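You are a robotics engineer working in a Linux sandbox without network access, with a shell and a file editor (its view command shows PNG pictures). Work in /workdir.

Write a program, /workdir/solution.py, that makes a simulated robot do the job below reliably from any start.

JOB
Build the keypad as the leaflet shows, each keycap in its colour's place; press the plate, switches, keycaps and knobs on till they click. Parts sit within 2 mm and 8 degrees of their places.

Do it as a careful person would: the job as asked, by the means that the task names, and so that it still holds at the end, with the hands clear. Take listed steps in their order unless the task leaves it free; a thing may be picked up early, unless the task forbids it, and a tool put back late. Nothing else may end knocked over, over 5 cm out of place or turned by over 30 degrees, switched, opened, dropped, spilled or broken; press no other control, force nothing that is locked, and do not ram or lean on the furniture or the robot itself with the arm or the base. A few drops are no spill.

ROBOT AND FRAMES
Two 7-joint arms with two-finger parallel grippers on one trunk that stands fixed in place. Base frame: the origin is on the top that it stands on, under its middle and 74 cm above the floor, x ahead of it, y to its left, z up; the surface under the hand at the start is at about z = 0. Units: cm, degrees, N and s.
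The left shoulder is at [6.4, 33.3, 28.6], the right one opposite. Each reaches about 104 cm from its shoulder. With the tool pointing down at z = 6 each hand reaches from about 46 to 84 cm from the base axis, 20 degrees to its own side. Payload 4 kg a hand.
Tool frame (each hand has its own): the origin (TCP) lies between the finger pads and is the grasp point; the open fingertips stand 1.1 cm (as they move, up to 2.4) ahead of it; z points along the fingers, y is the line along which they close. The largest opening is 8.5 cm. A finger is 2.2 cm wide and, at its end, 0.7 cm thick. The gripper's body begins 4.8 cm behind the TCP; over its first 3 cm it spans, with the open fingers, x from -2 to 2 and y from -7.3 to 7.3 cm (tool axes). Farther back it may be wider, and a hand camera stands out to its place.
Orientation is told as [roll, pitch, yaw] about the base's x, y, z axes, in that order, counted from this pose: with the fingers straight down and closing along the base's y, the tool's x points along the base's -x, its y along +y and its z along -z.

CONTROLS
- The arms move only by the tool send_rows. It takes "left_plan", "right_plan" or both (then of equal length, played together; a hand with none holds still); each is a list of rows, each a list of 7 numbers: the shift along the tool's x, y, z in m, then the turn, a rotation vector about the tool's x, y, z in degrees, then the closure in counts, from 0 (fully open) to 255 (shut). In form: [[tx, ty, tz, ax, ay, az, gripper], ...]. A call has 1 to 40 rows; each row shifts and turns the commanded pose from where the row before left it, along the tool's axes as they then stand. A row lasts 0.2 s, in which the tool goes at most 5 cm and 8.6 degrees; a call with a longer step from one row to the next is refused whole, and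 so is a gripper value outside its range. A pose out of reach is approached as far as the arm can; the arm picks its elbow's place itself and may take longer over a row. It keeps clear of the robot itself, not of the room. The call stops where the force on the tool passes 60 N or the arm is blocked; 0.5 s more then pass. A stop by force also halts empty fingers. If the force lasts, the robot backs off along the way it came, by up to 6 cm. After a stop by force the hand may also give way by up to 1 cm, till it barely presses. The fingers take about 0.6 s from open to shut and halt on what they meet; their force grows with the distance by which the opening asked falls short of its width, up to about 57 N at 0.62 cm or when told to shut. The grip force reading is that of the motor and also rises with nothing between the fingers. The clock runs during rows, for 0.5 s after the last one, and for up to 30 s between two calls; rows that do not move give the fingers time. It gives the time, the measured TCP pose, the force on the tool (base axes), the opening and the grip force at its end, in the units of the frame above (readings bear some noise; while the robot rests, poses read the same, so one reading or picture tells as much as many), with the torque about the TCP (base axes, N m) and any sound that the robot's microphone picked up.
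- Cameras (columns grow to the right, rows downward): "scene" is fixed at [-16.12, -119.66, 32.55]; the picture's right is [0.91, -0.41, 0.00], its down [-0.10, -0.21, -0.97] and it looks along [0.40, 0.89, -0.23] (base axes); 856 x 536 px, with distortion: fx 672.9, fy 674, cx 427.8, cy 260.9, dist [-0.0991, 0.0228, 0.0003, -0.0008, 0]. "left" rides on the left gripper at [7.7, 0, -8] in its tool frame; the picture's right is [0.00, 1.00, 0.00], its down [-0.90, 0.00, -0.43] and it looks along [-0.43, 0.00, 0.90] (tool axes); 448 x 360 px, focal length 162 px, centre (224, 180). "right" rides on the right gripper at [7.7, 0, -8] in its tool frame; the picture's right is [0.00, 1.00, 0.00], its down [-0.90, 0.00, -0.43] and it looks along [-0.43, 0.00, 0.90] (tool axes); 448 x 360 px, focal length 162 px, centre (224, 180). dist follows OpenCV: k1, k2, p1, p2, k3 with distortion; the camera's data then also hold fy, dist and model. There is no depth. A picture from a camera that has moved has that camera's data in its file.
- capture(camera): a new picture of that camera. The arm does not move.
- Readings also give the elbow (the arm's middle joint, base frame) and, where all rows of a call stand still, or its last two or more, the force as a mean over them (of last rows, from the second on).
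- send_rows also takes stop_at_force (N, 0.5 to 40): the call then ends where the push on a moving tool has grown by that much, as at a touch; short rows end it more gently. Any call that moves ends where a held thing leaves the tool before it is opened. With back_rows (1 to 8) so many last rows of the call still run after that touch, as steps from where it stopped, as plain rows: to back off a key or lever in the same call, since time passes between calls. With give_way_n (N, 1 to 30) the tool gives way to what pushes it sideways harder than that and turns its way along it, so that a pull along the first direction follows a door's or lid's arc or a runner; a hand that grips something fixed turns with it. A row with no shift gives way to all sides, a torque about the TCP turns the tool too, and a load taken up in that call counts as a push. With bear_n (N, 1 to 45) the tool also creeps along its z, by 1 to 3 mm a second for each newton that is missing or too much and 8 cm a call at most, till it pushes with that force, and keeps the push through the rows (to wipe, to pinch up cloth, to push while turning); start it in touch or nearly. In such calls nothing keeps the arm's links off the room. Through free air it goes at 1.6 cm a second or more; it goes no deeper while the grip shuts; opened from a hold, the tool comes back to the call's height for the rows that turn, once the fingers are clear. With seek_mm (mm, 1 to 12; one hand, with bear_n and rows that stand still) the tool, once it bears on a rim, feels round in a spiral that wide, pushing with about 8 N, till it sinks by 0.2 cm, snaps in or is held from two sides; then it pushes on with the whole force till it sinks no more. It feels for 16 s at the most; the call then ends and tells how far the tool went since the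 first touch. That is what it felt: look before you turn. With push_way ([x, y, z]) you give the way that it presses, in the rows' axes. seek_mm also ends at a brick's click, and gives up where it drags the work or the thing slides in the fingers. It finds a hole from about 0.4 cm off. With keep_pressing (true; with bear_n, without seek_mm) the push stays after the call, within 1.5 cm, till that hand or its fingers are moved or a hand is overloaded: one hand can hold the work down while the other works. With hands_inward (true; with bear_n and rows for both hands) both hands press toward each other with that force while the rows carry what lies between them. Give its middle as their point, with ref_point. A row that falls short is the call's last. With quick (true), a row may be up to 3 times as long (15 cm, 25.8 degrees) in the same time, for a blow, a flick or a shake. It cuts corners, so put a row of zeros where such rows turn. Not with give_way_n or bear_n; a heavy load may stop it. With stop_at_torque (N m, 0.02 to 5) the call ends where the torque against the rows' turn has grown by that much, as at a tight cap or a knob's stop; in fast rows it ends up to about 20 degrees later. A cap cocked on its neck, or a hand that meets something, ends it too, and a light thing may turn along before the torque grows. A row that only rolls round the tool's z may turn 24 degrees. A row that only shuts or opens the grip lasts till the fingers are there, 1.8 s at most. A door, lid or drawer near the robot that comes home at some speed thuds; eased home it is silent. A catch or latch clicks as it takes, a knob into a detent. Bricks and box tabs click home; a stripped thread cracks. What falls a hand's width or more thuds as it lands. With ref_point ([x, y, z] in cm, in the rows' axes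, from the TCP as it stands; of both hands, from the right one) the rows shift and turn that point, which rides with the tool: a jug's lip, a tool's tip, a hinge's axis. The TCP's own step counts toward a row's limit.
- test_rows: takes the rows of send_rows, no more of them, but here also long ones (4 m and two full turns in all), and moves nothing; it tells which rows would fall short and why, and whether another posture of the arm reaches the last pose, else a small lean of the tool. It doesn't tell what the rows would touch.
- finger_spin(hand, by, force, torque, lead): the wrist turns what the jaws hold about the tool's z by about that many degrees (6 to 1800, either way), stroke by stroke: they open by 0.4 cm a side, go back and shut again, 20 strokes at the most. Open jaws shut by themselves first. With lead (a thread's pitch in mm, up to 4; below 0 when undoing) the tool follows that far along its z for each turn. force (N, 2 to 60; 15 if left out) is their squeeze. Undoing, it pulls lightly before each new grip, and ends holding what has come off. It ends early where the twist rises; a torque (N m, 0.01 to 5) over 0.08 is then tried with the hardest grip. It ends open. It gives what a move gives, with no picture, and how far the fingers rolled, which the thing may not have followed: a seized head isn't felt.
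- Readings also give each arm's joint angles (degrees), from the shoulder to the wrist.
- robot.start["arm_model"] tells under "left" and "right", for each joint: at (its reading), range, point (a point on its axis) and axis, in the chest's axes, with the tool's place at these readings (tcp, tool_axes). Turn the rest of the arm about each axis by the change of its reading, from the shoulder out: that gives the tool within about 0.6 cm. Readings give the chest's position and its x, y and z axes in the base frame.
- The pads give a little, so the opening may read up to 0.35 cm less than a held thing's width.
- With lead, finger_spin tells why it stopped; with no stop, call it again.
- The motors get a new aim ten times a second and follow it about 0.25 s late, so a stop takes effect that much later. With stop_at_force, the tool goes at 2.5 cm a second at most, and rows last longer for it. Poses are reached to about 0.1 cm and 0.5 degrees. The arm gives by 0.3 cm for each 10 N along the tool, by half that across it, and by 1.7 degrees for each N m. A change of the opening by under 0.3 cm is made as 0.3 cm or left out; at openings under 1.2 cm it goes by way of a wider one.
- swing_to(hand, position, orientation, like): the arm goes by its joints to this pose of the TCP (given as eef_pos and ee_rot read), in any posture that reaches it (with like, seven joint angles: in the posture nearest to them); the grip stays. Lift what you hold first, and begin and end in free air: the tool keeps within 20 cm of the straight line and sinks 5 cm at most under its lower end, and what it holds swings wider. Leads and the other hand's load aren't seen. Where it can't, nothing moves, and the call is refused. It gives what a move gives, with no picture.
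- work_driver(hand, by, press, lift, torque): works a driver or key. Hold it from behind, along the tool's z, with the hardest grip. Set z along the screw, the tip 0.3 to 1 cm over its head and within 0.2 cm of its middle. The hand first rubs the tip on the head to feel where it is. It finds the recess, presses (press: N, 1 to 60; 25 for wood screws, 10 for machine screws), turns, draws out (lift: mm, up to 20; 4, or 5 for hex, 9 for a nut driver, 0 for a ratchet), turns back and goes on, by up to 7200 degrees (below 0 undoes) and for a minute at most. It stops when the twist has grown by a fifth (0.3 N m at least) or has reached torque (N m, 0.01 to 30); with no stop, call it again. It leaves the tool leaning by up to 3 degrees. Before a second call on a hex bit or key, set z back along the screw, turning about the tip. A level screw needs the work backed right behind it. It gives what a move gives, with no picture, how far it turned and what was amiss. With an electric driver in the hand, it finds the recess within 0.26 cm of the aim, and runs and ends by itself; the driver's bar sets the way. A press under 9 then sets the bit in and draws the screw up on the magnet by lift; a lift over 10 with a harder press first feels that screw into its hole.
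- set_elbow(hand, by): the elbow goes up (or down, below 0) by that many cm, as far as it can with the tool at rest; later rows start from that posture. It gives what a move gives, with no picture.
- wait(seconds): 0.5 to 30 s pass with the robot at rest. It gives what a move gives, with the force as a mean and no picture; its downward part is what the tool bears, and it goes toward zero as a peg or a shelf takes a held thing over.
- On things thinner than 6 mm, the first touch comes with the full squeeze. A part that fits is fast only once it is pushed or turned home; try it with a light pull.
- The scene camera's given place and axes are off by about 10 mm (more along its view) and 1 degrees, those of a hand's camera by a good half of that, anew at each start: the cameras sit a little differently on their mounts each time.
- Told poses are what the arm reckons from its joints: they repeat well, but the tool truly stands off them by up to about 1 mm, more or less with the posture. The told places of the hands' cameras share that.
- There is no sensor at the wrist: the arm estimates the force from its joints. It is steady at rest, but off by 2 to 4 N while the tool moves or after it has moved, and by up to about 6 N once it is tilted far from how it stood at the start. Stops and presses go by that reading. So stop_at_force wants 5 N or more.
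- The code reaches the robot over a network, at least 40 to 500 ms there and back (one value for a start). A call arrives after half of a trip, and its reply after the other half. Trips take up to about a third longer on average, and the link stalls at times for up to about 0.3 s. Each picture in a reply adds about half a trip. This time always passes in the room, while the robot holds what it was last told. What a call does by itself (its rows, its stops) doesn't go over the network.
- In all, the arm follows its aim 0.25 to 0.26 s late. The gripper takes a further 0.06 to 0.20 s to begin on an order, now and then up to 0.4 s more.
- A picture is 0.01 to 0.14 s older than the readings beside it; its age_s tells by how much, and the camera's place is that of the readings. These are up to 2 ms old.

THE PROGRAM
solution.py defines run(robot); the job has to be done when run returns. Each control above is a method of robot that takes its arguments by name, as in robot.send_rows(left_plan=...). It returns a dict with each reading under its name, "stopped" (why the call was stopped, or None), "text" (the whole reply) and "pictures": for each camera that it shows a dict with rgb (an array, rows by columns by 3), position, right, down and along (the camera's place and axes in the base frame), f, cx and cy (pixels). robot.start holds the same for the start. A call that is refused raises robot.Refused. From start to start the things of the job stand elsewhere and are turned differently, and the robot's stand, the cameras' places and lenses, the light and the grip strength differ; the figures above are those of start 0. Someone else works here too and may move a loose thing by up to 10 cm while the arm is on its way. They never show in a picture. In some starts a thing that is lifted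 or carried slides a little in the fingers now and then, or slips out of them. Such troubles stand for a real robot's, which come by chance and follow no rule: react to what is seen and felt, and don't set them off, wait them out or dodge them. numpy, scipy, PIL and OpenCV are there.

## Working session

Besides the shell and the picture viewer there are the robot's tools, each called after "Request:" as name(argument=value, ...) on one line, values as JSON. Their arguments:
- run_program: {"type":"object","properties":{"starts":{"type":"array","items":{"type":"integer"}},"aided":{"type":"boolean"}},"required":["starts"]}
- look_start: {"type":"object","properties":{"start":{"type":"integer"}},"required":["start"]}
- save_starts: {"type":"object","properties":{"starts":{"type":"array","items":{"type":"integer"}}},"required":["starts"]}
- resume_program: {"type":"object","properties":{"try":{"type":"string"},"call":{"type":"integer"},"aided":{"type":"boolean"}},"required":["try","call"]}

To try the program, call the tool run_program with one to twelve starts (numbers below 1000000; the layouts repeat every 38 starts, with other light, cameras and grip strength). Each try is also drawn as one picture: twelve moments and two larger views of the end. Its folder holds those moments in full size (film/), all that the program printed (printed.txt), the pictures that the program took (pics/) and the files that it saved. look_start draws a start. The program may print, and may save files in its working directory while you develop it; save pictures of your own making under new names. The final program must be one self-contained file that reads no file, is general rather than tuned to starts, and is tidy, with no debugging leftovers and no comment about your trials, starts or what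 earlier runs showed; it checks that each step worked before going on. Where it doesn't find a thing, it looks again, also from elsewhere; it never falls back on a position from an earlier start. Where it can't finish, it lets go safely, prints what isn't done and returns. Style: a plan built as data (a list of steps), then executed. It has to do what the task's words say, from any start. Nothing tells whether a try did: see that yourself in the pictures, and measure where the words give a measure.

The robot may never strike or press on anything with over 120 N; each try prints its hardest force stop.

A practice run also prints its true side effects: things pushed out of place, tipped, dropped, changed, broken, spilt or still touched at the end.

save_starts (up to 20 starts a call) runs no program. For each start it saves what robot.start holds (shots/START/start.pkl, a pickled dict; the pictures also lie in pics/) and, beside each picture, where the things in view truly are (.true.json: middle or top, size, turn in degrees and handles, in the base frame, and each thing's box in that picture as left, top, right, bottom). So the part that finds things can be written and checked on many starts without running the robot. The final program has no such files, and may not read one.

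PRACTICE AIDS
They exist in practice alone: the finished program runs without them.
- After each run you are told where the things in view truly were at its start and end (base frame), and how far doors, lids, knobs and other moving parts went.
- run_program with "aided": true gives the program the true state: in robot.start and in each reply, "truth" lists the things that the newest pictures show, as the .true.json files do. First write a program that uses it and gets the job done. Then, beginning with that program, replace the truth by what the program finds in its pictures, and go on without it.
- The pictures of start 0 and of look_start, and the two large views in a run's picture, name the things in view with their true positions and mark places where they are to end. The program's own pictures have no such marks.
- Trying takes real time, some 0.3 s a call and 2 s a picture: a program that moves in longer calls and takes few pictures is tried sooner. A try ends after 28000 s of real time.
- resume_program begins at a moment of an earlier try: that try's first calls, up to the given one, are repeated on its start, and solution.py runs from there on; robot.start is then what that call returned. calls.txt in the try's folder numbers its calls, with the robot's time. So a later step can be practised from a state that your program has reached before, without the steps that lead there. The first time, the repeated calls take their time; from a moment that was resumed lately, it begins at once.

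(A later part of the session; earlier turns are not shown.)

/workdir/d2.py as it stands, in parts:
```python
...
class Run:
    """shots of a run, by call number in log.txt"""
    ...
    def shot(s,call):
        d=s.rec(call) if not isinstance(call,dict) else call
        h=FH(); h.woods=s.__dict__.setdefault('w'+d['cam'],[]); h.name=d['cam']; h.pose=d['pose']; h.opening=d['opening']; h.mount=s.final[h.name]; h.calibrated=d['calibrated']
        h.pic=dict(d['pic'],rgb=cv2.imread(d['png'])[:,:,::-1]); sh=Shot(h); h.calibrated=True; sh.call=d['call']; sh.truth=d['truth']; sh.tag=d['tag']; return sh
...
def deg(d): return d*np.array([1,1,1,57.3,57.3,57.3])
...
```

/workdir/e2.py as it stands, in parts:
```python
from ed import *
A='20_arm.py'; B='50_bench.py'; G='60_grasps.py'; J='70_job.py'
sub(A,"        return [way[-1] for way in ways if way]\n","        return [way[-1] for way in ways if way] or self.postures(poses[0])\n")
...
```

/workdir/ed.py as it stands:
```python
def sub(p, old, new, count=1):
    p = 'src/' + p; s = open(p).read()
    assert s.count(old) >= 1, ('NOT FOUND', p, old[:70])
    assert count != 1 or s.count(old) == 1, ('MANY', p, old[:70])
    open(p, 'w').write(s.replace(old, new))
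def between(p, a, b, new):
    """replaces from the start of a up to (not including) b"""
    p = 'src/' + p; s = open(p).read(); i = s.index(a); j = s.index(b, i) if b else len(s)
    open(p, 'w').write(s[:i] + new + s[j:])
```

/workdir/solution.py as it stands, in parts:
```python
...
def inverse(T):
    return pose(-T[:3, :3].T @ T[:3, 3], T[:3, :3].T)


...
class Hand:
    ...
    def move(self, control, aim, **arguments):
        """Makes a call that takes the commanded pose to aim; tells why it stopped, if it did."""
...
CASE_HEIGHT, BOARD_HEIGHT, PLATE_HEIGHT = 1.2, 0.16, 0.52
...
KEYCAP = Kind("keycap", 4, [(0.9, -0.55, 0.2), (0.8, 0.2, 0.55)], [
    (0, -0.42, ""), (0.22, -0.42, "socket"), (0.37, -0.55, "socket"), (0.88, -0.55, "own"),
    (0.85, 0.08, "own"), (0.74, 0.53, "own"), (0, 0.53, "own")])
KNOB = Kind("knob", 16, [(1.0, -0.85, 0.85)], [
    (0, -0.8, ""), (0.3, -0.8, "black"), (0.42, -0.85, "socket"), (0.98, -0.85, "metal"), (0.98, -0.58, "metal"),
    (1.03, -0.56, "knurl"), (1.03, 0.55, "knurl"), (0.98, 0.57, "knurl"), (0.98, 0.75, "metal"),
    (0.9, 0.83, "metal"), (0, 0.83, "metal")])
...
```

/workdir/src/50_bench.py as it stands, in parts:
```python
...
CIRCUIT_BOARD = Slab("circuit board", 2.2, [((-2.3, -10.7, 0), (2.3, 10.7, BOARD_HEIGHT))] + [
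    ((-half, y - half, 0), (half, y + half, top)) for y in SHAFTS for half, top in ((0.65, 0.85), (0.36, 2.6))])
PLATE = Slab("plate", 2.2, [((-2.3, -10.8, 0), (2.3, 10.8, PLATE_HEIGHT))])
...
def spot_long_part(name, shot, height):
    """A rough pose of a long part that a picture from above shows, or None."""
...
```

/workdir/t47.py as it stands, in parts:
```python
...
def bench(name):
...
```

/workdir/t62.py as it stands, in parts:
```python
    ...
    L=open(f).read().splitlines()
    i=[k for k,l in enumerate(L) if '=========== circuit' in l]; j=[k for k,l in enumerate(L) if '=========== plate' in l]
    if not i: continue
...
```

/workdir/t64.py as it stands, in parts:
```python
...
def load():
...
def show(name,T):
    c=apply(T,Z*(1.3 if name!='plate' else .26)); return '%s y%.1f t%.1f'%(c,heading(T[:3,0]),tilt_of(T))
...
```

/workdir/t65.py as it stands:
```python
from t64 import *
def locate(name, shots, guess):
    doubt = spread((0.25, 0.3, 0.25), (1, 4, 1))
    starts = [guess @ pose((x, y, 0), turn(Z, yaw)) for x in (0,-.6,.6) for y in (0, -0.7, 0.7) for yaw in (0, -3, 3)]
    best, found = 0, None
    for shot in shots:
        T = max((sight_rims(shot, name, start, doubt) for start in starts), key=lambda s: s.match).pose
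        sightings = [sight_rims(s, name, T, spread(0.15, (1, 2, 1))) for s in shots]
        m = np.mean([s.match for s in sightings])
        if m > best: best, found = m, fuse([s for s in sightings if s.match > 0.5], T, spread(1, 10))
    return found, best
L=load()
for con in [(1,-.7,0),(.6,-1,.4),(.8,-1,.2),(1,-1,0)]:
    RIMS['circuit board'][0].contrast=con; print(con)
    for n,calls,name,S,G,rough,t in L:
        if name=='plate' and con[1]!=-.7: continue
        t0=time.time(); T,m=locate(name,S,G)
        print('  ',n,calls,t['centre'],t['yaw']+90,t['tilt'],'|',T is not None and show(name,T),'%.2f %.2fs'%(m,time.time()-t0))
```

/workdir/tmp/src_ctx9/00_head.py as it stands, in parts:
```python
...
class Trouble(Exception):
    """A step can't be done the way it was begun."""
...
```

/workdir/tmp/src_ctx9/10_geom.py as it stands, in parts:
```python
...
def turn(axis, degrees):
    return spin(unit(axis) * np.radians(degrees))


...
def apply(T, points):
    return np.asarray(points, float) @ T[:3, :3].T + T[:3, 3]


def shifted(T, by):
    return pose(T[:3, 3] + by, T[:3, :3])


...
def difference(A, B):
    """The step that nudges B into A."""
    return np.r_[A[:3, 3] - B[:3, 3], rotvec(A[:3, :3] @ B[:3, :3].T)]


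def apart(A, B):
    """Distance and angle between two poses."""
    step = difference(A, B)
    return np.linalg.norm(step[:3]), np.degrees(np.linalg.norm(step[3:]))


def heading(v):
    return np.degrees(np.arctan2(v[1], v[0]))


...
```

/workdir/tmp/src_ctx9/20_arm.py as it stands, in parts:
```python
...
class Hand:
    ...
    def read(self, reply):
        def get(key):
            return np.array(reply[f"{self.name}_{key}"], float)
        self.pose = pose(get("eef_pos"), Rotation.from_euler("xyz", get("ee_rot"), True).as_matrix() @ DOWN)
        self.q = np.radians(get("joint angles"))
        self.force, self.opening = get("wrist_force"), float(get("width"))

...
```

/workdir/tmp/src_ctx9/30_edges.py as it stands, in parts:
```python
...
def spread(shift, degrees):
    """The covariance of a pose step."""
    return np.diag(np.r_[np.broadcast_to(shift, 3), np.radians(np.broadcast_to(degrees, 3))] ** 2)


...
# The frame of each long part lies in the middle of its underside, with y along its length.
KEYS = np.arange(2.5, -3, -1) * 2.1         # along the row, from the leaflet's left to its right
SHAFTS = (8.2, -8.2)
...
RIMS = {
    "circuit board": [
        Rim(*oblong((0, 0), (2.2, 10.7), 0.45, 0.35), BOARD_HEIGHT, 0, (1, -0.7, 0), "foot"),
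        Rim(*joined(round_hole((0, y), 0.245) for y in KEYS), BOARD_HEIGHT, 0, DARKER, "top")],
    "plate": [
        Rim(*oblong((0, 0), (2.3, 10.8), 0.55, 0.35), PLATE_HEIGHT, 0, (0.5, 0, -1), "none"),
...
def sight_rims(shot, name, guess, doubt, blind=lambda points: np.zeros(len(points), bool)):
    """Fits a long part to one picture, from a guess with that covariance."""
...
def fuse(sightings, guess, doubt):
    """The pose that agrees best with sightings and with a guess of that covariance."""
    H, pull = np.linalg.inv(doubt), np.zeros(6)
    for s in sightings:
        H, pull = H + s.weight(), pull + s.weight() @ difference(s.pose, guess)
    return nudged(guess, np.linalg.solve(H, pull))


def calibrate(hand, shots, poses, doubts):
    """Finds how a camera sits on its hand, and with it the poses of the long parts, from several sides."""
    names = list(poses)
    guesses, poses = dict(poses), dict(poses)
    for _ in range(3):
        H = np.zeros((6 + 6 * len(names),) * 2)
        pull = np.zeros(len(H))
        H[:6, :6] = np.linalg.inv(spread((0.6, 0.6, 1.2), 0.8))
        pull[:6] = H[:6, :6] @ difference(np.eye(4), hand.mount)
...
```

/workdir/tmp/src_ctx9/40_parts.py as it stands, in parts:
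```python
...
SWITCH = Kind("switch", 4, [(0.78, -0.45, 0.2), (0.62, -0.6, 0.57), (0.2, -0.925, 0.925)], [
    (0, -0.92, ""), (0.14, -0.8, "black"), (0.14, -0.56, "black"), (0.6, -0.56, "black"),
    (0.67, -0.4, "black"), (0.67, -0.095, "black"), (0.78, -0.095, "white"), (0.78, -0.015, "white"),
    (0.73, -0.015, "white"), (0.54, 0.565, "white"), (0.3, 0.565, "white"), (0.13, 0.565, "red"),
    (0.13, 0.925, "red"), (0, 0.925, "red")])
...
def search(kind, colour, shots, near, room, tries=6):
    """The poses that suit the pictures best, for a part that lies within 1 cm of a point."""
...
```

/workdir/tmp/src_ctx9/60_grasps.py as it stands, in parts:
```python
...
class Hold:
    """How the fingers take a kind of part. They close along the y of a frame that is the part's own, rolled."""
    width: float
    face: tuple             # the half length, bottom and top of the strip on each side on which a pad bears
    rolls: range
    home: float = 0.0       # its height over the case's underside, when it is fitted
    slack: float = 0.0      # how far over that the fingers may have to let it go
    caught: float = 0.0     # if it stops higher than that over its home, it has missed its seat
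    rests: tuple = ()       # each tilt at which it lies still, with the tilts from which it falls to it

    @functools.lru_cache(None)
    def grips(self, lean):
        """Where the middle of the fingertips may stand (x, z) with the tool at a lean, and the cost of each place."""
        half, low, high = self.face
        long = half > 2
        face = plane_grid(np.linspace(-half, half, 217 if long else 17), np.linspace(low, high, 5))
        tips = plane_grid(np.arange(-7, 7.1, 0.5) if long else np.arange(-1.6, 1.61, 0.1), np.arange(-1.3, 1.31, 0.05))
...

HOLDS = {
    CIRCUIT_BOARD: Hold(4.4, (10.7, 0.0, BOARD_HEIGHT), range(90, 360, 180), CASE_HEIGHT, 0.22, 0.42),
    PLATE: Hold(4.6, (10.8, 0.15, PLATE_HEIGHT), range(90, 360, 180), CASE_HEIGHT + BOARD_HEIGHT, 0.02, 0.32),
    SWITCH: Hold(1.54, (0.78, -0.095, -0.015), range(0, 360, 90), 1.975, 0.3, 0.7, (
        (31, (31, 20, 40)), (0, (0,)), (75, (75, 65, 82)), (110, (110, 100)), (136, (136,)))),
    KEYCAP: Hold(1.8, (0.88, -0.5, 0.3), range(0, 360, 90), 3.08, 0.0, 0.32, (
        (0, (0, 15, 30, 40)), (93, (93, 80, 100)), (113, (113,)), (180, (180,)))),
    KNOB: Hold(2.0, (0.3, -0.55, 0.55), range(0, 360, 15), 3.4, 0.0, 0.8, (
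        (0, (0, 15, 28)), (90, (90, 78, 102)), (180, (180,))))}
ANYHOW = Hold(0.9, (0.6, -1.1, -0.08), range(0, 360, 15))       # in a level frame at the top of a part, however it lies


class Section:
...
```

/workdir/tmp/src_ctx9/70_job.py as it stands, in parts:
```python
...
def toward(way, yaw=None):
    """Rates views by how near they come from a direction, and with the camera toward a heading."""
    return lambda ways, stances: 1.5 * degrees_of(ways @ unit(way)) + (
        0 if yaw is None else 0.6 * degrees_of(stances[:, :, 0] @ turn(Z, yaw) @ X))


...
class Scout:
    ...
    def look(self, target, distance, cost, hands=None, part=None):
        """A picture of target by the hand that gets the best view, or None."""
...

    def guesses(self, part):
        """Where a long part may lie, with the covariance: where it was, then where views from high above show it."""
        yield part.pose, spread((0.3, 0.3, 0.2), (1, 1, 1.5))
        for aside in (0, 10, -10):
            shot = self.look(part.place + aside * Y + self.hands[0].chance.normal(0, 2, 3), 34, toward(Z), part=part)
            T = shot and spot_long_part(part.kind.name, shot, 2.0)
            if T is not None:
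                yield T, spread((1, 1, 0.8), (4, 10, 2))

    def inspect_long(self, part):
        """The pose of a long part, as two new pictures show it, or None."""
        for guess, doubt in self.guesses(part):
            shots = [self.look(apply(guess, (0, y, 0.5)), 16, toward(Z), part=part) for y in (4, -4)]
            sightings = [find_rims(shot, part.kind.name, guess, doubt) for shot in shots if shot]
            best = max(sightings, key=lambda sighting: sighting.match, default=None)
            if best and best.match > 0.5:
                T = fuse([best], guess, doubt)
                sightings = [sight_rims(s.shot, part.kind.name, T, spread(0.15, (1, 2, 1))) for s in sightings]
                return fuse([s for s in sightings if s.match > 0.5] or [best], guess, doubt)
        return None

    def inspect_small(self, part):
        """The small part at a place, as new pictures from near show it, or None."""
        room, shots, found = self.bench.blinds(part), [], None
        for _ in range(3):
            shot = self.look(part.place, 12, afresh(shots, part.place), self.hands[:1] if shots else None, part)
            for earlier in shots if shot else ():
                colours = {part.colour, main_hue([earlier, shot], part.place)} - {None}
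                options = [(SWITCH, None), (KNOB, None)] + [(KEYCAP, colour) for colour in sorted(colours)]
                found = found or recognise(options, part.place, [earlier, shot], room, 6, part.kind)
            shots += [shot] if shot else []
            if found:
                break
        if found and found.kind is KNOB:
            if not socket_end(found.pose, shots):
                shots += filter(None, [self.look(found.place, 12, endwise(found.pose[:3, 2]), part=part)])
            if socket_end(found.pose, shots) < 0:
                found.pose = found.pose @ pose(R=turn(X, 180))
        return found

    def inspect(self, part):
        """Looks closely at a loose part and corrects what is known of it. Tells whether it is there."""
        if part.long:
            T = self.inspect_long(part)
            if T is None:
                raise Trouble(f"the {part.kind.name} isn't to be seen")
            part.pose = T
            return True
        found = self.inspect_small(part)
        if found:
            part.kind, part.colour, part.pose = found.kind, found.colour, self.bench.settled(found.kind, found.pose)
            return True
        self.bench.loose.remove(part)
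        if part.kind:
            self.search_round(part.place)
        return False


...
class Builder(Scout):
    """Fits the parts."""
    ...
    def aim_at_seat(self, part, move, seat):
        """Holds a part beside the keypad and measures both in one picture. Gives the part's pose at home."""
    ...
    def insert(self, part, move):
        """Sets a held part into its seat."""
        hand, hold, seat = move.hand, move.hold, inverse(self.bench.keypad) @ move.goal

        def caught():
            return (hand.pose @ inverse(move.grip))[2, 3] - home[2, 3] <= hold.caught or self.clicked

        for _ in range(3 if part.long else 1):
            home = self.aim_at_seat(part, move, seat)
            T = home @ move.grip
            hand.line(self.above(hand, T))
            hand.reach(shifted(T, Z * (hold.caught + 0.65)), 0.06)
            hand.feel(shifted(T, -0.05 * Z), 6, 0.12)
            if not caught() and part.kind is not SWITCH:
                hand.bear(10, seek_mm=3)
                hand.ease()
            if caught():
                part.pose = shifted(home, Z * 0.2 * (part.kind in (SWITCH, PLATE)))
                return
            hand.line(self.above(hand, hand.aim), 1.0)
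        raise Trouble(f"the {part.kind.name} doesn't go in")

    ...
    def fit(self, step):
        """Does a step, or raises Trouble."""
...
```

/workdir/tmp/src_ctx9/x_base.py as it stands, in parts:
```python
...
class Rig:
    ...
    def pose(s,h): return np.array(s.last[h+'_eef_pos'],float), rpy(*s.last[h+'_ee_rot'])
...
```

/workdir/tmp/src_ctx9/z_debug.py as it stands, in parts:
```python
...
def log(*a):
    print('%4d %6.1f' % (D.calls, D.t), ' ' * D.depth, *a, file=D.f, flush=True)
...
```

```bash
cd /workdir && cat t47.py; cat > t66.py <<'EOF'
# calibration and measures with two contrasts
from d2 import *
cons=[(1,-.7,0),(.8,-1,.2)]
for n in sys.argv[1:]:
    r=Run(n); first=min(d['call'] for d in r.S if d['tag'])
    recs=[d for d in r.S if d['call']<first][1:]
    res=[]
    tr={t['name']:t['centre'] for d in recs for t in d['truth']}
    for con in cons:
        RIMS['circuit board'][0].contrast=con
        poses={'case':pose(np.r_[tr['keypad case'][:2],1]+(.2,.2,0)),'circuit board':pose(np.r_[tr['keypad circuit board'][:2],2.2]+(.2,.2,0)),'plate':pose(np.r_[tr['switch plate'][:2],2.2]+(.2,.2,0))}
        doubt=spread((1, 1, 0.04), (0.1, 0.1, 2)); s=''; M={}
        for name in ('right','left'):
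            S=[r.shot(dict(d,calibrated=False)) for d in recs if d['cam']==name]
            h=S[0].hand; h.calibrated=False; h.mount=np.eye(4)
            for sh in S: sh.hand=h
            poses,si=calibrate(h,S,poses,dict.fromkeys(poses,doubt)); doubt=spread((0.07, 0.07, 0.04), 0.1); M[name]=h.mount
            s+=' %s n%d m%.2f'%(name[0],len(si),np.mean([x.match for x in si]))
        res.append((poses,M)); print(n,s,*[poses[k][:3,3] for k in poses])
    print('    mount diff',*[deg(difference(res[0][1][k],res[1][1][k])) for k in M], 'true',tr['keypad case'][:2],tr['keypad circuit board'][:2])
EOF
./py t66.py 033_start58 033_start69 033_start43 033_start44 033_start45 033_start54 033_start61 033_start40
```

```text
from d2 import *
import re
def bench(name):
    r=Run(name); L=open(r.dir+'/log.txt').read()
    last=int(re.search(r'(\d+) +[\d.]+ +map_out',L).group(1))
    shots=[r.shot(d) for d in r.S if d['call']<=last][1:]
    for s in shots: s.hand.calibrated=True
    st=pickle.load(open('shots/0/start.pkl','rb'))
    class R: start=st
    sc=Scout(R); b=sc.bench; T={t['name']:t for d in r.S for t in d['truth'][::-1] if d['call']<=last}
    dy=5*(int(name.split('start')[1])%38==33)
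    b.lay_out({'case':pose((21.7,-43+dy,1)),'circuit board':pose((31.3,-30.4+dy,2.2)),'plate':pose((31.3,-55.6+dy,2.2))})
    foot=b.map_out(shots)
    return r,shots,sc,foot,T
if __name__=='__main__':
  for name in sys.argv[1:]:
    r,shots,sc,foot,T=bench(name); b=sc.bench
    known=Room(b.leaflet()); lf=T.get('keypad leaflet',{})
    print(name,'foot',foot[:2,3],round(heading(foot[:3,0])),lf.get('centre'),lf.get('yaw'),[(p.round(1).tolist(),float(round(known.gap(p),1))) for p,_ in b.carve(shots,b.leaflet()).lumps() if known.gap(p)<1.5])
033_start58  r n31 m0.95 l n21 m0.92 [ 21.67 -42.95   0.99] [ 31.3  -30.32   2.2 ] [ 31.29 -55.54   2.21]
033_start58  r n31 m0.95 l n21 m0.92 [ 21.67 -42.95   0.99] [ 31.32 -30.33   2.19] [ 31.29 -55.54   2.22]
    mount diff [ 0.01  0.    0.01  0.   -0.01 -0.  ] [ 0.    0.01  0.01  0.02  0.   -0.01] true [21.7, -43.0] [31.3, -30.4]
033_start69  r n28 m0.92 l n22 m0.90 [ 21.56 -43.05   0.97] [ 31.19 -30.41   2.18] [ 31.16 -55.53   2.26]
033_start69  r n28 m0.94 l n22 m0.92 [ 21.56 -43.05   0.97] [ 31.21 -30.42   2.17] [ 31.15 -55.53   2.26]
    mount diff [ 0.01  0.01  0.    0.03 -0.02 -0.  ] [-0.01  0.03  0.01  0.06  0.03 -0.01] true [21.7, -43.0] [31.3, -30.4]
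033_start43  r n30 m0.96 l n21 m0.92 [ 21.62 -43.12   1.  ] [ 31.23 -30.49   2.19] [ 31.26 -55.65   2.22]
033_start43  r n30 m0.96 l n21 m0.93 [ 21.62 -43.12   1.  ] [ 31.25 -30.5    2.18] [ 31.26 -55.65   2.22]
    mount diff [ 0.   -0.    0.   -0.01 -0.01 -0.  ] [-0.01  0.05  0.01  0.13  0.01 -0.01] true [21.7, -43.0] [31.3, -30.4]
033_start44  r n30 m0.90 l n19 m0.88 [ 21.64 -43.03   0.96] [ 31.29 -30.39   2.16] [ 31.29 -55.57   2.28]
033_start44  r n30 m0.91 l n19 m0.88 [ 21.64 -43.01   0.96] [ 31.31 -30.39   2.16] [ 31.29 -55.58   2.28]
    mount diff [ 0.01  0.01  0.01  0.03 -0.01 -0.01] [-0.    0.03  0.01  0.05  0.01 -0.01] true [21.7, -43.0] [31.3, -30.4]Traceback (most recent call last):
  File "/workdir/t66.py", line 11, in <module>
    poses={'case':pose(np.r_[tr['keypad case'][:2],1]+(.2,.2,0)),'circuit board':pose(np.r_[tr['keypad circuit board'][:2],2.2]+(.2,.2,0)),'plate':pose(np.r_[tr['switch plate'][:2],2.2]+(.2,.2,0))}
                             ~~^^^^^^^^^^^^^^^
KeyError: 'keypad case'
```

```bash
cd /workdir && cat > t67.py <<'EOF'
from d2 import *
import re
cons=[(1,-.7,0),(.8,-1,.2)]
for d in sorted(glob.glob('runs/0[23]*/shots.pkl')):
    n=d.split('/')[1]
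    if int(n[:3])<29: continue
    r=Run(n); L=open(r.dir+'/log.txt').read(); L=L[L.index('=========== circuit'):L.index('=========== plate') if '=========== plate' in L else None]
    recs=[d for d in r.S if any(m['kind']=='circuit board' for m in d.get('measures',[])) and d['tag'] in('beside','let go')][:2]
    s=''
    for d in recs:
        m=d['measures'][0]; sh=r.shot(d); out=[]
        for con in cons:
            RIMS['circuit board'][0].contrast=con
            si=max((sight_rims(sh,'circuit board',shifted(m['guess'],k*Z),m['doubt']) for k in ((0,-.3,.25) if d['tag']=='beside' else (0,))),key=lambda s:s.match)
            out.append((fuse([si],m['guess'],m['doubt']),si.match))
        s+=' | %s %.2f %.2f %s'%(d['tag'][0],out[0][1],out[1][1],deg(difference(out[1][0],out[0][0] if d['tag']=='beside' else m['guess'])))
    print(n[:3],n[9:],'SEEK' if 'seek' in L else '    ',re.sub(' +',' ',s))
EOF
./py t67.py
```

```text
029 18       | b 0.89 0.92 [ 0. -0. 0.01 0.13 0.36 -0.06] | l 0.83 0.97 [ 0.02 0.03 0.09 0.02 0.85 -0.08]
029 20       | b 0.91 0.92 [-0. 0. 0. -0. 0.3 -0.03] | l 0.73 1.00 [ 0.03 0.02 0.04 -0.03 0.2 -0.06]
029 22       | b 0.92 0.93 [-0. -0. 0. 0.02 0.25 -0.05] | l 0.71 0.94 [ 0.03 -0.02 0.03 0.29 0.62 -0.05]
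029 24       | b 0.90 0.96 [-0. 0. 0. 0. 0.33 -0.05] | l 0.85 1.00 [-0.02 0.05 0.06 0.02 -0.09 -0. ]
029 26 SEEK  | b 0.92 0.96 [-0. 0. -0. 0.07 0.55 -0.03] | l 0.71 0.99 [-0.05 0.08 0.03 -0.04 0.01 0. ]
029 27       | b 0.87 0.89 [-0. -0. 0.01 0.03 0.33 -0.05] | l 0.77 0.99 [-0.01 -0. 0.01 0.05 0.64 -0.05]
029 28       | b 0.93 0.95 [-0. 0. -0. 0.02 0.08 -0.06] | l 0.89 0.99 [ 0.03 0.03 0.02 -0.14 0.85 0.03]
029 29       | b 0.91 0.94 [-0. 0. 0. 0.04 0.3 -0.05] | l 0.89 0.98 [ 0.03 -0. 0.05 0.01 1.34 -0.04]
029 30 SEEK  | b 0.87 0.92 [-0. -0. 0.01 0.02 0.22 -0.05] | l 0.82 0.97 [-0.03 0.08 0.07 0.03 0.43 -0.01]
029 33       | b 0.85 0.79 [ 0. -0. 0.01 0.05 0.01 0.09] | l 0.85 0.90 [-0.02 0.03 0.02 0.29 -0.74 -0.1 ]
031 0       | b 0.95 0.99 [-0. 0. -0. 0.07 0.39 -0.06] | l 0.74 0.95 [ 0.05 -0.04 0.04 0.03 0.93 -0.05]
031 1 SEEK  | b 0.86 0.91 [-0. 0. -0.01 -0.06 0.11 -0.04] | l 0.80 1.00 [ 0.09 0.04 0.02 -0.05 0.54 0.18]
031 20       | b 0.89 0.93 [-0. 0. -0. 0.01 0.07 -0.02] | l 0.81 1.00 [ 0.04 0.01 0.04 -0.07 0.86 0.04]
031 31       | b 0.90 0.90 [-0. 0. 0.01 0.03 -0.04 -0.05] | l 0.81 0.98 [-0. 0. 0.06 0.06 0.25 -0.03]
031 32       | b 0.94 0.96 [-0. 0. -0. 0.05 0.28 -0.02] | l 0.79 0.97 [ 0.02 0.02 0.06 0.05 0.25 -0.07]
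031 34       | b 0.94 1.00 [-0. 0. -0. -0.01 0.06 -0.05] | l 0.76 0.96 [ 0. 0.02 0.11 0.27 -0.03 0.02]
031 35       | b 0.96 0.98 [-0. 0. 0. 0.03 0.18 -0.02] | l 0.71 0.98 [ 0.02 -0.02 0.03 -0.06 -0.02 0.05]
031 36 SEEK  | b 0.98 0.99 [-0. 0. 0. 0.04 0.32 -0.01] | l 0.76 0.94 [-0.05 -0.09 0.02 0.03 -0.35 0.12]
031 37 SEEK  | b 0.88 0.88 [ 0. -0. 0.01 0.19 0.78 -0.05] | l 0.75 0.90 [ 0.09 0.09 0.09 0.06 0.8 -0.06]
031 4       | b 0.85 0.89 [-0. 0. 0. -0.01 0.02 -0.06] | l 0.87 0.96 [-0.03 0.03 0.08 0.24 0.2 -0.06]
033 40       | b 0.94 0.96 [-0. 0. -0. 0.07 0.35 -0.01] | l 0.76 0.99 [ 0.02 0.01 0.02 0.04 -0.14 0.01]
033 41 SEEK  | b 0.84 0.86 [ 0. 0. 0. 0.07 0.02 -0.06] | l 0.82 0.92 [-0.05 0.07 0.07 0.07 0.24 0.02]
033 43       | b 0.93 0.97 [-0. -0.01 0.02 -0.19 0.48 -0.06] | l 0.91 0.99 [ 0. 0. 0.05 0.02 -0.48 0.05]
033 44       | b 0.85 0.84 [ 0. 0. 0. 0.06 0.29 -0.05] | l 0.75 0.90 [ 0.01 0.03 0.05 -0.14 0.01 -0.03]
033 45       | b 0.91 0.94 [-0.01 0. 0. 0.16 -0.2 -0.03] | l 0.81 0.99 [-0.02 -0. 0.09 0.02 0.44 -0.02]
033 46       | b 0.97 0.99 [-0. -0. 0.01 -0.02 0.14 -0.05] | l 0.77 0.99 [-0.01 -0.01 0.02 0. -0.36 0.02]
033 54       | b 0.96 0.96 [-0. -0. 0. 0.09 0.02 -0.02] | l 0.76 0.98 [ 0.01 -0.04 0.08 0.1 -0.06 -0.03]
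033 58 SEEK  | b 0.96 1.00 [-0. -0. 0.01 0.09 0.53 -0.08] | l 0.36 1.00 [-0.46 0.08 0.39 1.93 -1.01 2.68]
033 61       | b 0.96 0.96 [-0. 0. -0. 0.08 0.49 -0.02] | l 0.77 1.00 [ 0.05 -0.02 0.04 0.05 0.56 0.01]
033 69       | b 0.83 0.90 [ 0. -0. 0.01 0.07 0.15 -0.06] | l 0.76 0.97 [-0. 0.01 0.06 0.07 0.22 -0. ]
```

```bash
cd /workdir && cat > tmp/e.py <<'EOF'
from ed import *
sub('30_edges.py','BOARD_HEIGHT, 0, (1, -0.7, 0), "foot")','BOARD_HEIGHT, 0, (0.8, -1, 0.2), "foot")')
sub('30_edges.py','''KEYS = np.arange(2.5, -3, -1) * 2.1         # along the row, from the leaflet's left to its right''',
'''PITCH = 2.1
KEYS = np.arange(2.5, -3, -1) * PITCH       # along the row, from the leaflet's left to its right''')
sub('30_edges.py','''def calibrate(hand''','''def locate(name, shots, guess):
    """Fits a long part to pictures, from many starts round a rough guess. Gives the share that matched and its pose."""
    def best(shot, starts, doubt):
        return max((sight_rims(shot, name, T, doubt) for T in starts), key=lambda sighting: sighting.match).pose

    rough, fine, fits = spread(0.3, (2, 4, 1)), spread(0.15, (1, 2, 1)), [(0.0, guess)]
    for shot in shots:
        T = best(shot, [guess @ pose((x, y, z), turn(Z, yaw)) for x, y, z, yaw in itertools.product(
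            (0, -0.6, 0.6), (0, -0.7, 0.7), (0, -1.5), (0, -3, 3))], rough)
        T = best(shot, [T @ pose(Y * PITCH * keys) for keys in (0, 1, -1, 2, -2)], rough)     # its holes repeat
        sightings = [sight_rims(other, name, T, fine) for other in shots]
        fits.append((np.mean([s.match for s in sightings]), fuse([s for s in sightings if s.match > 0.5], T, rough)))
    return max(fits, key=lambda fit: fit[0])


def calibrate(hand''')
between('70_job.py','    def guesses(self, part):','    def inspect_small(','''    def guesses(self, part):
        """Where a long part may lie: where it was, then where views from high above show it."""
        yield part.pose
        for aside in (0, 10, -10):
            shot = self.look(part.place + aside * Y + self.hands[0].chance.normal(0, 2, 3), 34, toward(Z), part=part)
            T = shot and spot_long_part(part.kind.name, shot, 2.0)
            if T is not None:
                yield T

    def inspect_long(self, part):
        """The pose of a long part, as two new pictures show it."""
        fits = []
        for guess in self.guesses(part):
            shots = [self.look(apply(guess, (0, y, 0.5)), 16, toward(Z), part=part) for y in (4, -4)]
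            fits.append(locate(part.kind.name, [shot for shot in shots if shot], guess))
            if fits[-1][0] > 0.75:
                break
        match, T = max(fits, key=lambda fit: fit[0])
        if match < 0.5:
            raise Trouble(f"the {part.kind.name} isn't to be seen")
        return T

''')
sub('70_job.py','''            T = self.inspect_long(part)
            if T is None:
                raise Trouble(f"the {part.kind.name} isn't to be seen")
            part.pose = T
            return True''','''            part.pose = self.inspect_long(part)
            return True''')
EOF
cat ed.py; ./py -c "exec(open('tmp/e.py').read())"; sed -n '/def guesses/,/def inspect_small/p' src/70_job.py | tail -8
cat > t68.py <<'EOF'
from t64 import *
rng=np.random.default_rng(1)
for n,calls,name,S,G,rough,t in load():
    t0=time.time(); m,T=locate(name,S,G)
    print(n,calls,t['centre'],t['yaw']+90,t['tilt'],'|',show(name,T),'%.2f %.2fs'%(m,time.time()-t0),end=' ')
    if m>.75:
        ok=[]
        for k in range(8):
            g=pose(T[:3,3]+rng.uniform(-1,1,3)*(.9,1.5,0)+Z*rng.uniform(-.8,2.2),turn(Z,heading(T[:3,0])+rng.uniform(-4,4)))
            m2,T2=locate(name,S,g); ok.append('.' if apart(T,T2)[0]<.15 else 'X' if m2>.75 else 'x')
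        print(''.join(ok),end='')
    print()
EOF
./py t68.py
```

```text
def sub(p, old, new, count=1):
    p = 'src/' + p; s = open(p).read()
    assert s.count(old) >= 1, ('NOT FOUND', p, old[:70])
    assert count != 1 or s.count(old) == 1, ('MANY', p, old[:70])
    open(p, 'w').write(s.replace(old, new))
def between(p, a, b, new):
    """replaces from the start of a up to (not including) b"""
    p = 'src/' + p; s = open(p).read(); i = s.index(a); j = s.index(b, i) if b else len(s)
    open(p, 'w').write(s[:i] + new + s[j:])
            if fits[-1][0] > 0.75:
                break
        match, T = max(fits, key=lambda fit: fit[0])
        if match < 0.5:
            raise Trouble(f"the {part.kind.name} isn't to be seen")
        return T

    def inspect_small(self, part):
033_start58 (92, 94) [21.1, -43.0, 3.8] 3.0 2 | [ 21.13 -42.86   3.85] y2.8 t1.8 1.00 2.55s ........
033_start58 (100, 102) [21.1, -43.0, 3.8] 3.0 2 | [ 21.12 -42.85   3.88] y2.8 t1.7 0.99 1.86s ........
033_start58 (111, 113) [21.1, -43.0, 3.8] 3.0 2 | [ 21.17 -42.99   3.82] y2.8 t1.7 0.97 2.03s ........
033_start58 (123, 125) [21.1, -43.0, 3.8] 3.0 2 | [ 21.13 -43.     3.82] y2.8 t1.6 0.99 2.05s ........
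026_start18 (78, 80) [29.1, -35.5, 3.3] -3.0 11 | [ 29.08 -35.41   3.35] y-1.8 t12.5 0.92 1.69s ........
026_start18 (84, 86) [29.1, -35.5, 3.3] -3.0 11 | [ 29.07 -35.4    3.35] y-1.8 t12.3 0.92 1.70s ........
028_start18 (105, 107) [29.6, -49.8, 2.5] 0.0 2 | [ 29.6  -49.83   2.43] y0.1 t3.1 1.00 2.31s ........
028_start18 (111, 113) [29.6, -49.8, 2.5] 0.0 2 | [ 29.58 -49.84   2.46] y0.1 t2.4 1.00 2.10s ........
031_start1 (106, 108) [27.7, -42.7, 2.8] 2.0 20 | [ 27.75 -42.61   2.79] y0.4 t19.9 1.00 2.03s ........
031_start4 (78, 80) [28.8, -39.1, 3.7] 0.0 3 | [ 28.79 -39.23   3.68] y0.1 t3.2 0.92 2.67s ........
031_start4 (84, 86) [28.8, -39.1, 3.7] 0.0 3 | [ 28.79 -39.21   3.65] y0.1 t3.4 0.94 2.05s ........
026_start11 (90, 92) [21.7, -43.0, 3.5] 0.0 0 | [ 21.69 -42.91   3.54] y0.1 t0.2 0.94 1.70s ........
```

```bash
cd /workdir && cat > t69.py <<'EOF'
from t64 import *
import re
for d in sorted(glob.glob('runs/033*/shots.pkl'))[:7]:
    n=d.split('/')[1]; r=Run(n); [r.shot(d) for d in r.S[:8]]; L=open(r.dir+'/log.txt').read()
    for name in ('circuit board','plate'):
        recs=[d for d in r.S if d['tag'].startswith('inspect '+name)][:2]
        if not recs: continue
        g=np.array(re.search(r'\[(.*)\]',recs[0]['tag']).group(1).split(),float)
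        m,T=locate(name,[r.shot(d) for d in recs],pose(g))
        old=re.search(r'%d +[\d.]+ +inspect = True (\w+ \[.*?\] t\d+)'%recs[1]['call'],L)
        print(n,name[:5],'%.2f'%m,T[:3,3],deg(difference(T,pose(g)))[3:],'old',old and old.group(1))
EOF
./py t69.py; cat t25.py | head -40
```

```text
033_start40 circu 0.97 [ 31.23 -30.44   2.16] [-0.11 -0.19 -0.08] old left [ 31.23 -30.44   2.18] t0
033_start40 plate 0.94 [ 31.25 -55.6    2.26] [-0.2   0.47 -0.01] old right [ 31.25 -55.6    2.26] t0
033_start41 circu 0.90 [ 31.27 -30.51   2.17] [-0.3   0.32  0.  ] old left [ 31.27 -30.51   2.18] t0
033_start41 plate 0.98 [ 31.28 -55.63   2.3 ] [-0.16  0.18  0.05] old right [ 31.28 -55.63   2.31] t1
033_start43 circu 0.99 [ 31.21 -30.48   2.17] [-0.18 -0.19  0.06] old left [ 31.21 -30.48   2.18] t0
033_start43 plate 1.00 [ 31.26 -55.64   2.21] [-0.11 -0.06  0.04] old right [ 31.26 -55.64   2.2 ] t0
033_start44 circu 0.94 [ 31.26 -30.36   2.16] [-0.23  0.7   0.1 ] old left [ 31.25 -30.36   2.18] t0
033_start44 plate 0.98 [ 31.33 -55.58   2.31] [-0.23  0.1   0.07] old right [ 31.33 -55.58   2.31] t0
033_start45 circu 0.97 [ 31.21 -30.44   2.19] [ 0.07 -0.3   0.01] old left [ 31.21 -30.44   2.22] t0
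033_start45 plate 0.98 [ 31.26 -55.56   2.29] [-0.15  0.54 -0.01] old right [ 31.26 -55.56   2.29] t0
033_start46 circu 0.98 [ 31.33 -30.44   2.2 ] [-0.02 -0.39 -0.03] old left [ 31.33 -30.44   2.21] t0
033_start46 plate 1.00 [ 31.27 -55.65   2.22] [ 0.06  0.39 -0.06] old right [ 31.27 -55.65   2.22] t0
033_start54 circu 0.99 [ 31.36 -30.45   2.17] [-0.01  0.07 -0.01] old left [ 31.35 -30.45   2.19] t0
033_start54 plate 0.98 [ 31.3  -55.6    2.24] [-0.1   0.98 -0.06] old right [ 31.3  -55.6    2.24] t1
from dev import *
import json
from multiprocessing import Pool
cv2.setNumThreads(1)
class R: pass
PARKS={'left':pose((29,17,26),facing(90)),'right':pose((14,-68,26),facing(0))}
def world(st):
    r=R(); r.start=pickle.load(open('shots/%d/start.pkl'%st,'rb'))
    hands=[Hand(r,n,PARKS[n],[]) for n in('right','left')]
    b=Bench([h.chain.shoulder for h in hands]); dy=5 if st==33 else 0
    b.lay_out({'case':pose((21.7,-43+dy,1)),'circuit board':pose((31.3,-30.4+dy,2.2)),'plate':pose((31.3,-55.6+dy,2.2))})
    T={}
    for f in glob.glob('shots/%d/pics/*.true.json'%st):
        d=json.load(open(f))
        for t in (d if isinstance(d,list) else d['things']): T[t['name'],tuple(t['centre'])]=t
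    lf=([t for t in T.values() if t['name']=='keypad leaflet']+[{'centre':(0,-43.3+dy)}])[0]
    b.feet=[pose((35.4,lf["centre"][1],0))]
    K=pose((0,dy,0))
    b.others=[b.others[0],*around(b.kit,Carving.LOW,Carving.HIGH,CLUTTER),Box(K,(15.2,-92,0),(31.5,-79.2,7.8))]
    rng=np.random.default_rng(st); board=Room([b.top]+b.board+b.fixtures)
    for t in T.values():
        if t['name'] in KINDS:
            k=KINDS[t['name']]; c=np.array(t['centre']); tilt=t.get('tilt',0) or 0
            opts=[pose(c,turn(Z,t['yaw']+a)@turn(X,tilt)@turn(Z,ro)) for a in(0,90,180,270) for ro in((0,) if tilt in(0,31,75,90,93,107,113,118,136,180) else (0,15,30,45,60,75))]
            g=np.array([board.gap(apply(P,k.points)) for P in opts]); ok=np.flatnonzero(g>min(g.max()-.05,-.15))
            P=opts[rng.choice(ok)]
            if k is KNOB: P=level_roll(P)
            b.loose.append(Part(k,None,P))
    return b,hands
def level_roll(P):
    return P@pose(R=turn(Z,heading(P[2,:2]))) if abs(P[2,2])<.99 else P
def desc(m):
    a=m.start@m.grip; g=m.goal@m.grip
    f=lambda T:'y%d l%d s%d'%(heading(T[:3,0]),np.degrees(np.arcsin(T[2,0])),np.degrees(np.arcsin(T[2,1])))
    return '%s o%.1f [%s]->[%s]%s'%(m.hand.name[0]+'*'*(m.hold is ANYHOW),m.opening,f(a),f(g),'' if m.rest is None else ' at %s rel %d rest %d drop %.1f'%(m.rest[:2,3].round(),tilt_of(m.goal),tilt_of(m.rest),apply(m.goal,KK[0].points)[:,2].min()-1))
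KK=[None]
def job(st):
    b,hands=world(st); o=[]; t0=time.time(); ntr=0; rng=np.random.default_rng(st)
    steps=[(CIRCUIT_BOARD,0),(PLATE,0)]+[(SWITCH,y) for y in KEYS]+[(KEYCAP,y) for y in KEYS]+[(KNOB,y) for y in SHAFTS]
    for kind,y in steps:
```

```bash
cd /workdir && cat > tmp/e.py <<'EOF'
from ed import *
sub('70_job.py','''        """Sets a held part into its seat."""''','''        """Sets a held part into its seat. Where it misses, it feels for the seat, or aims anew."""''')
sub('70_job.py','''        for _ in range(3 if part.long else 1):
            home = self.aim_at_seat(part, move, seat)''','''        for feeling in {CIRCUIT_BOARD: (False, True, True), PLATE: (True,) * 3, SWITCH: (False,)}.get(part.kind, (True,)):
            home = self.aim_at_seat(part, move, seat)''')
sub('70_job.py','''            if not caught() and part.kind is not SWITCH:''','''            if feeling and not caught():''')
EOF
./py -c "exec(open('tmp/e.py').read())"; grep -n "caught" src/*.py | cut -c1-150; cat mk.sh
```

```text
src/60_grasps.py:26:    caught: float = 0.0     # if it stops higher than that over its home, it has missed its seat
src/70_job.py:301:        return (np.linalg.norm(off[:2]) < 0.3 and off[2] < HOLDS[part.kind].caught + 0.15
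src/70_job.py:391:        def caught():
src/70_job.py:392:            return (hand.pose @ inverse(move.grip))[2, 3] - home[2, 3] <= hold.caught or self.clicked
src/70_job.py:398:            hand.reach(shifted(T, Z * (hold.caught + 0.65)), 0.06)
src/70_job.py:400:            if feeling and not caught():
src/70_job.py:403:            if caught():
#!/bin/bash
# ./mk.sh = final program; ./mk.sh d = with the development log
cd /workdir; cat src/[0-9][0-9]_*.py > solution.py
[ "$1" = d ] && cat src/z_debug.py >> solution.py
python3 -m py_compile solution.py
```

```bash
cd /workdir && cat > tmp/e.py <<'EOF'
from ed import *
sub('70_job.py','''        for feeling in {CIRCUIT_BOARD: (False, True, True), PLATE: (True,) * 3, SWITCH: (False,)}.get(part.kind, (True,)):''','''        for feeling in hold.tries:''')
sub('60_grasps.py','''    rests: tuple = ()  ''','''    tries: tuple = ()       # at its seat: for each, whether the hand feels round for the seat after a miss
    rests: tuple = ()  ''')
between('60_grasps.py','HOLDS = {','ANYHOW =','''HOLDS = {
    CIRCUIT_BOARD: Hold(4.4, (10.7, 0.0, BOARD_HEIGHT), range(90, 360, 180), CASE_HEIGHT, 0.22, 0.42,
                        (False, True, True)),
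    PLATE: Hold(4.6, (10.8, 0.15, PLATE_HEIGHT), range(90, 360, 180), CASE_HEIGHT + BOARD_HEIGHT, 0.02, 0.32,
                (True, True, True)),
    SWITCH: Hold(1.54, (0.78, -0.095, -0.015), range(0, 360, 90), 1.975, 0.3, 0.7, (False,), (
        (31, (31, 20, 40)), (0, (0,)), (75, (75, 65, 82)), (110, (110, 100)), (136, (136,)))),
    KEYCAP: Hold(1.8, (0.88, -0.5, 0.3), range(0, 360, 90), 3.08, 0.0, 0.32, (True,), (
        (0, (0, 15, 30, 40)), (93, (93, 80, 100)), (113, (113,)), (180, (180,)))),
    KNOB: Hold(2.0, (0.3, -0.55, 0.55), range(0, 360, 15), 3.4, 0.0, 0.8, (True,), (
        (0, (0, 15, 28)), (90, (90, 78, 102)), (180, (180,))))}
''')
EOF
./py -c "exec(open('tmp/e.py').read())"
cat > src/z_fault.py <<'EOF'


# ================= development only: wrong placements on purpose, to practise the recovery
_insert, _aim, _steps = Builder.insert, Builder.aim_at_seat, leaflet_steps
FAULT = {}
def leaflet_steps(colours): return _steps(colours)[:3]
def aim(s, part, move, seat):
    home = _aim(s, part, move, seat)
    return home @ FAULT.get('now', np.eye(4))
def insert(s, part, move):
    hold = move.hold
    if not part.long or part.kind in FAULT: return _insert(s, part, move)
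    FAULT[part.kind] = 1
    rng = np.random.default_rng(int(abs(s.bench.keypad[0, 3]) * 1e5) + len(FAULT))
    mode = rng.integers(3); big = part.kind is CIRCUIT_BOARD
    pin = pose(Y * rng.choice([10, -10]))
    FAULT['now'] = (pose(turn(Z, rng.uniform(0, 360)) @ X * (0.5 if big else 0.25)) if mode == 0 else
                    pin @ pose(R=turn(Z, rng.choice([1, -1]) * (rng.uniform(1.2, 3) if big else 0.8))) @ inverse(pin))
    log('FAULT', mode, pin[1, 3], difference(FAULT['now'], np.eye(4)) * (1, 1, 1, 57, 57, 57))
    old = hold.caught; hold.caught = 0.95
    try: return _insert(s, part, move)
    finally: hold.caught = old; del FAULT['now']
Builder.aim_at_seat, Builder.insert = aim, insert
EOF
./mk.sh d; cat src/z_fault.py >> solution.py; python3 -m py_compile solution.py; grep -n "builder.steps\|self.steps" src/70_job.py
```

```text
255:        self.steps = leaflet_steps([None] * len(KEYS))      # what is still to do
271:        return sum(alike(part, other) for other in self.bench.loose) > sum(alike(part, step) for step in self.steps)
558:        self.steps = list(steps)
559:        while self.steps:
560:            self.fit(self.steps[0])
561:            del self.steps[0]
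581:        print("not done: " + ", ".join(map(str, builder.steps)) if builder.steps else "the keypad is built")
```

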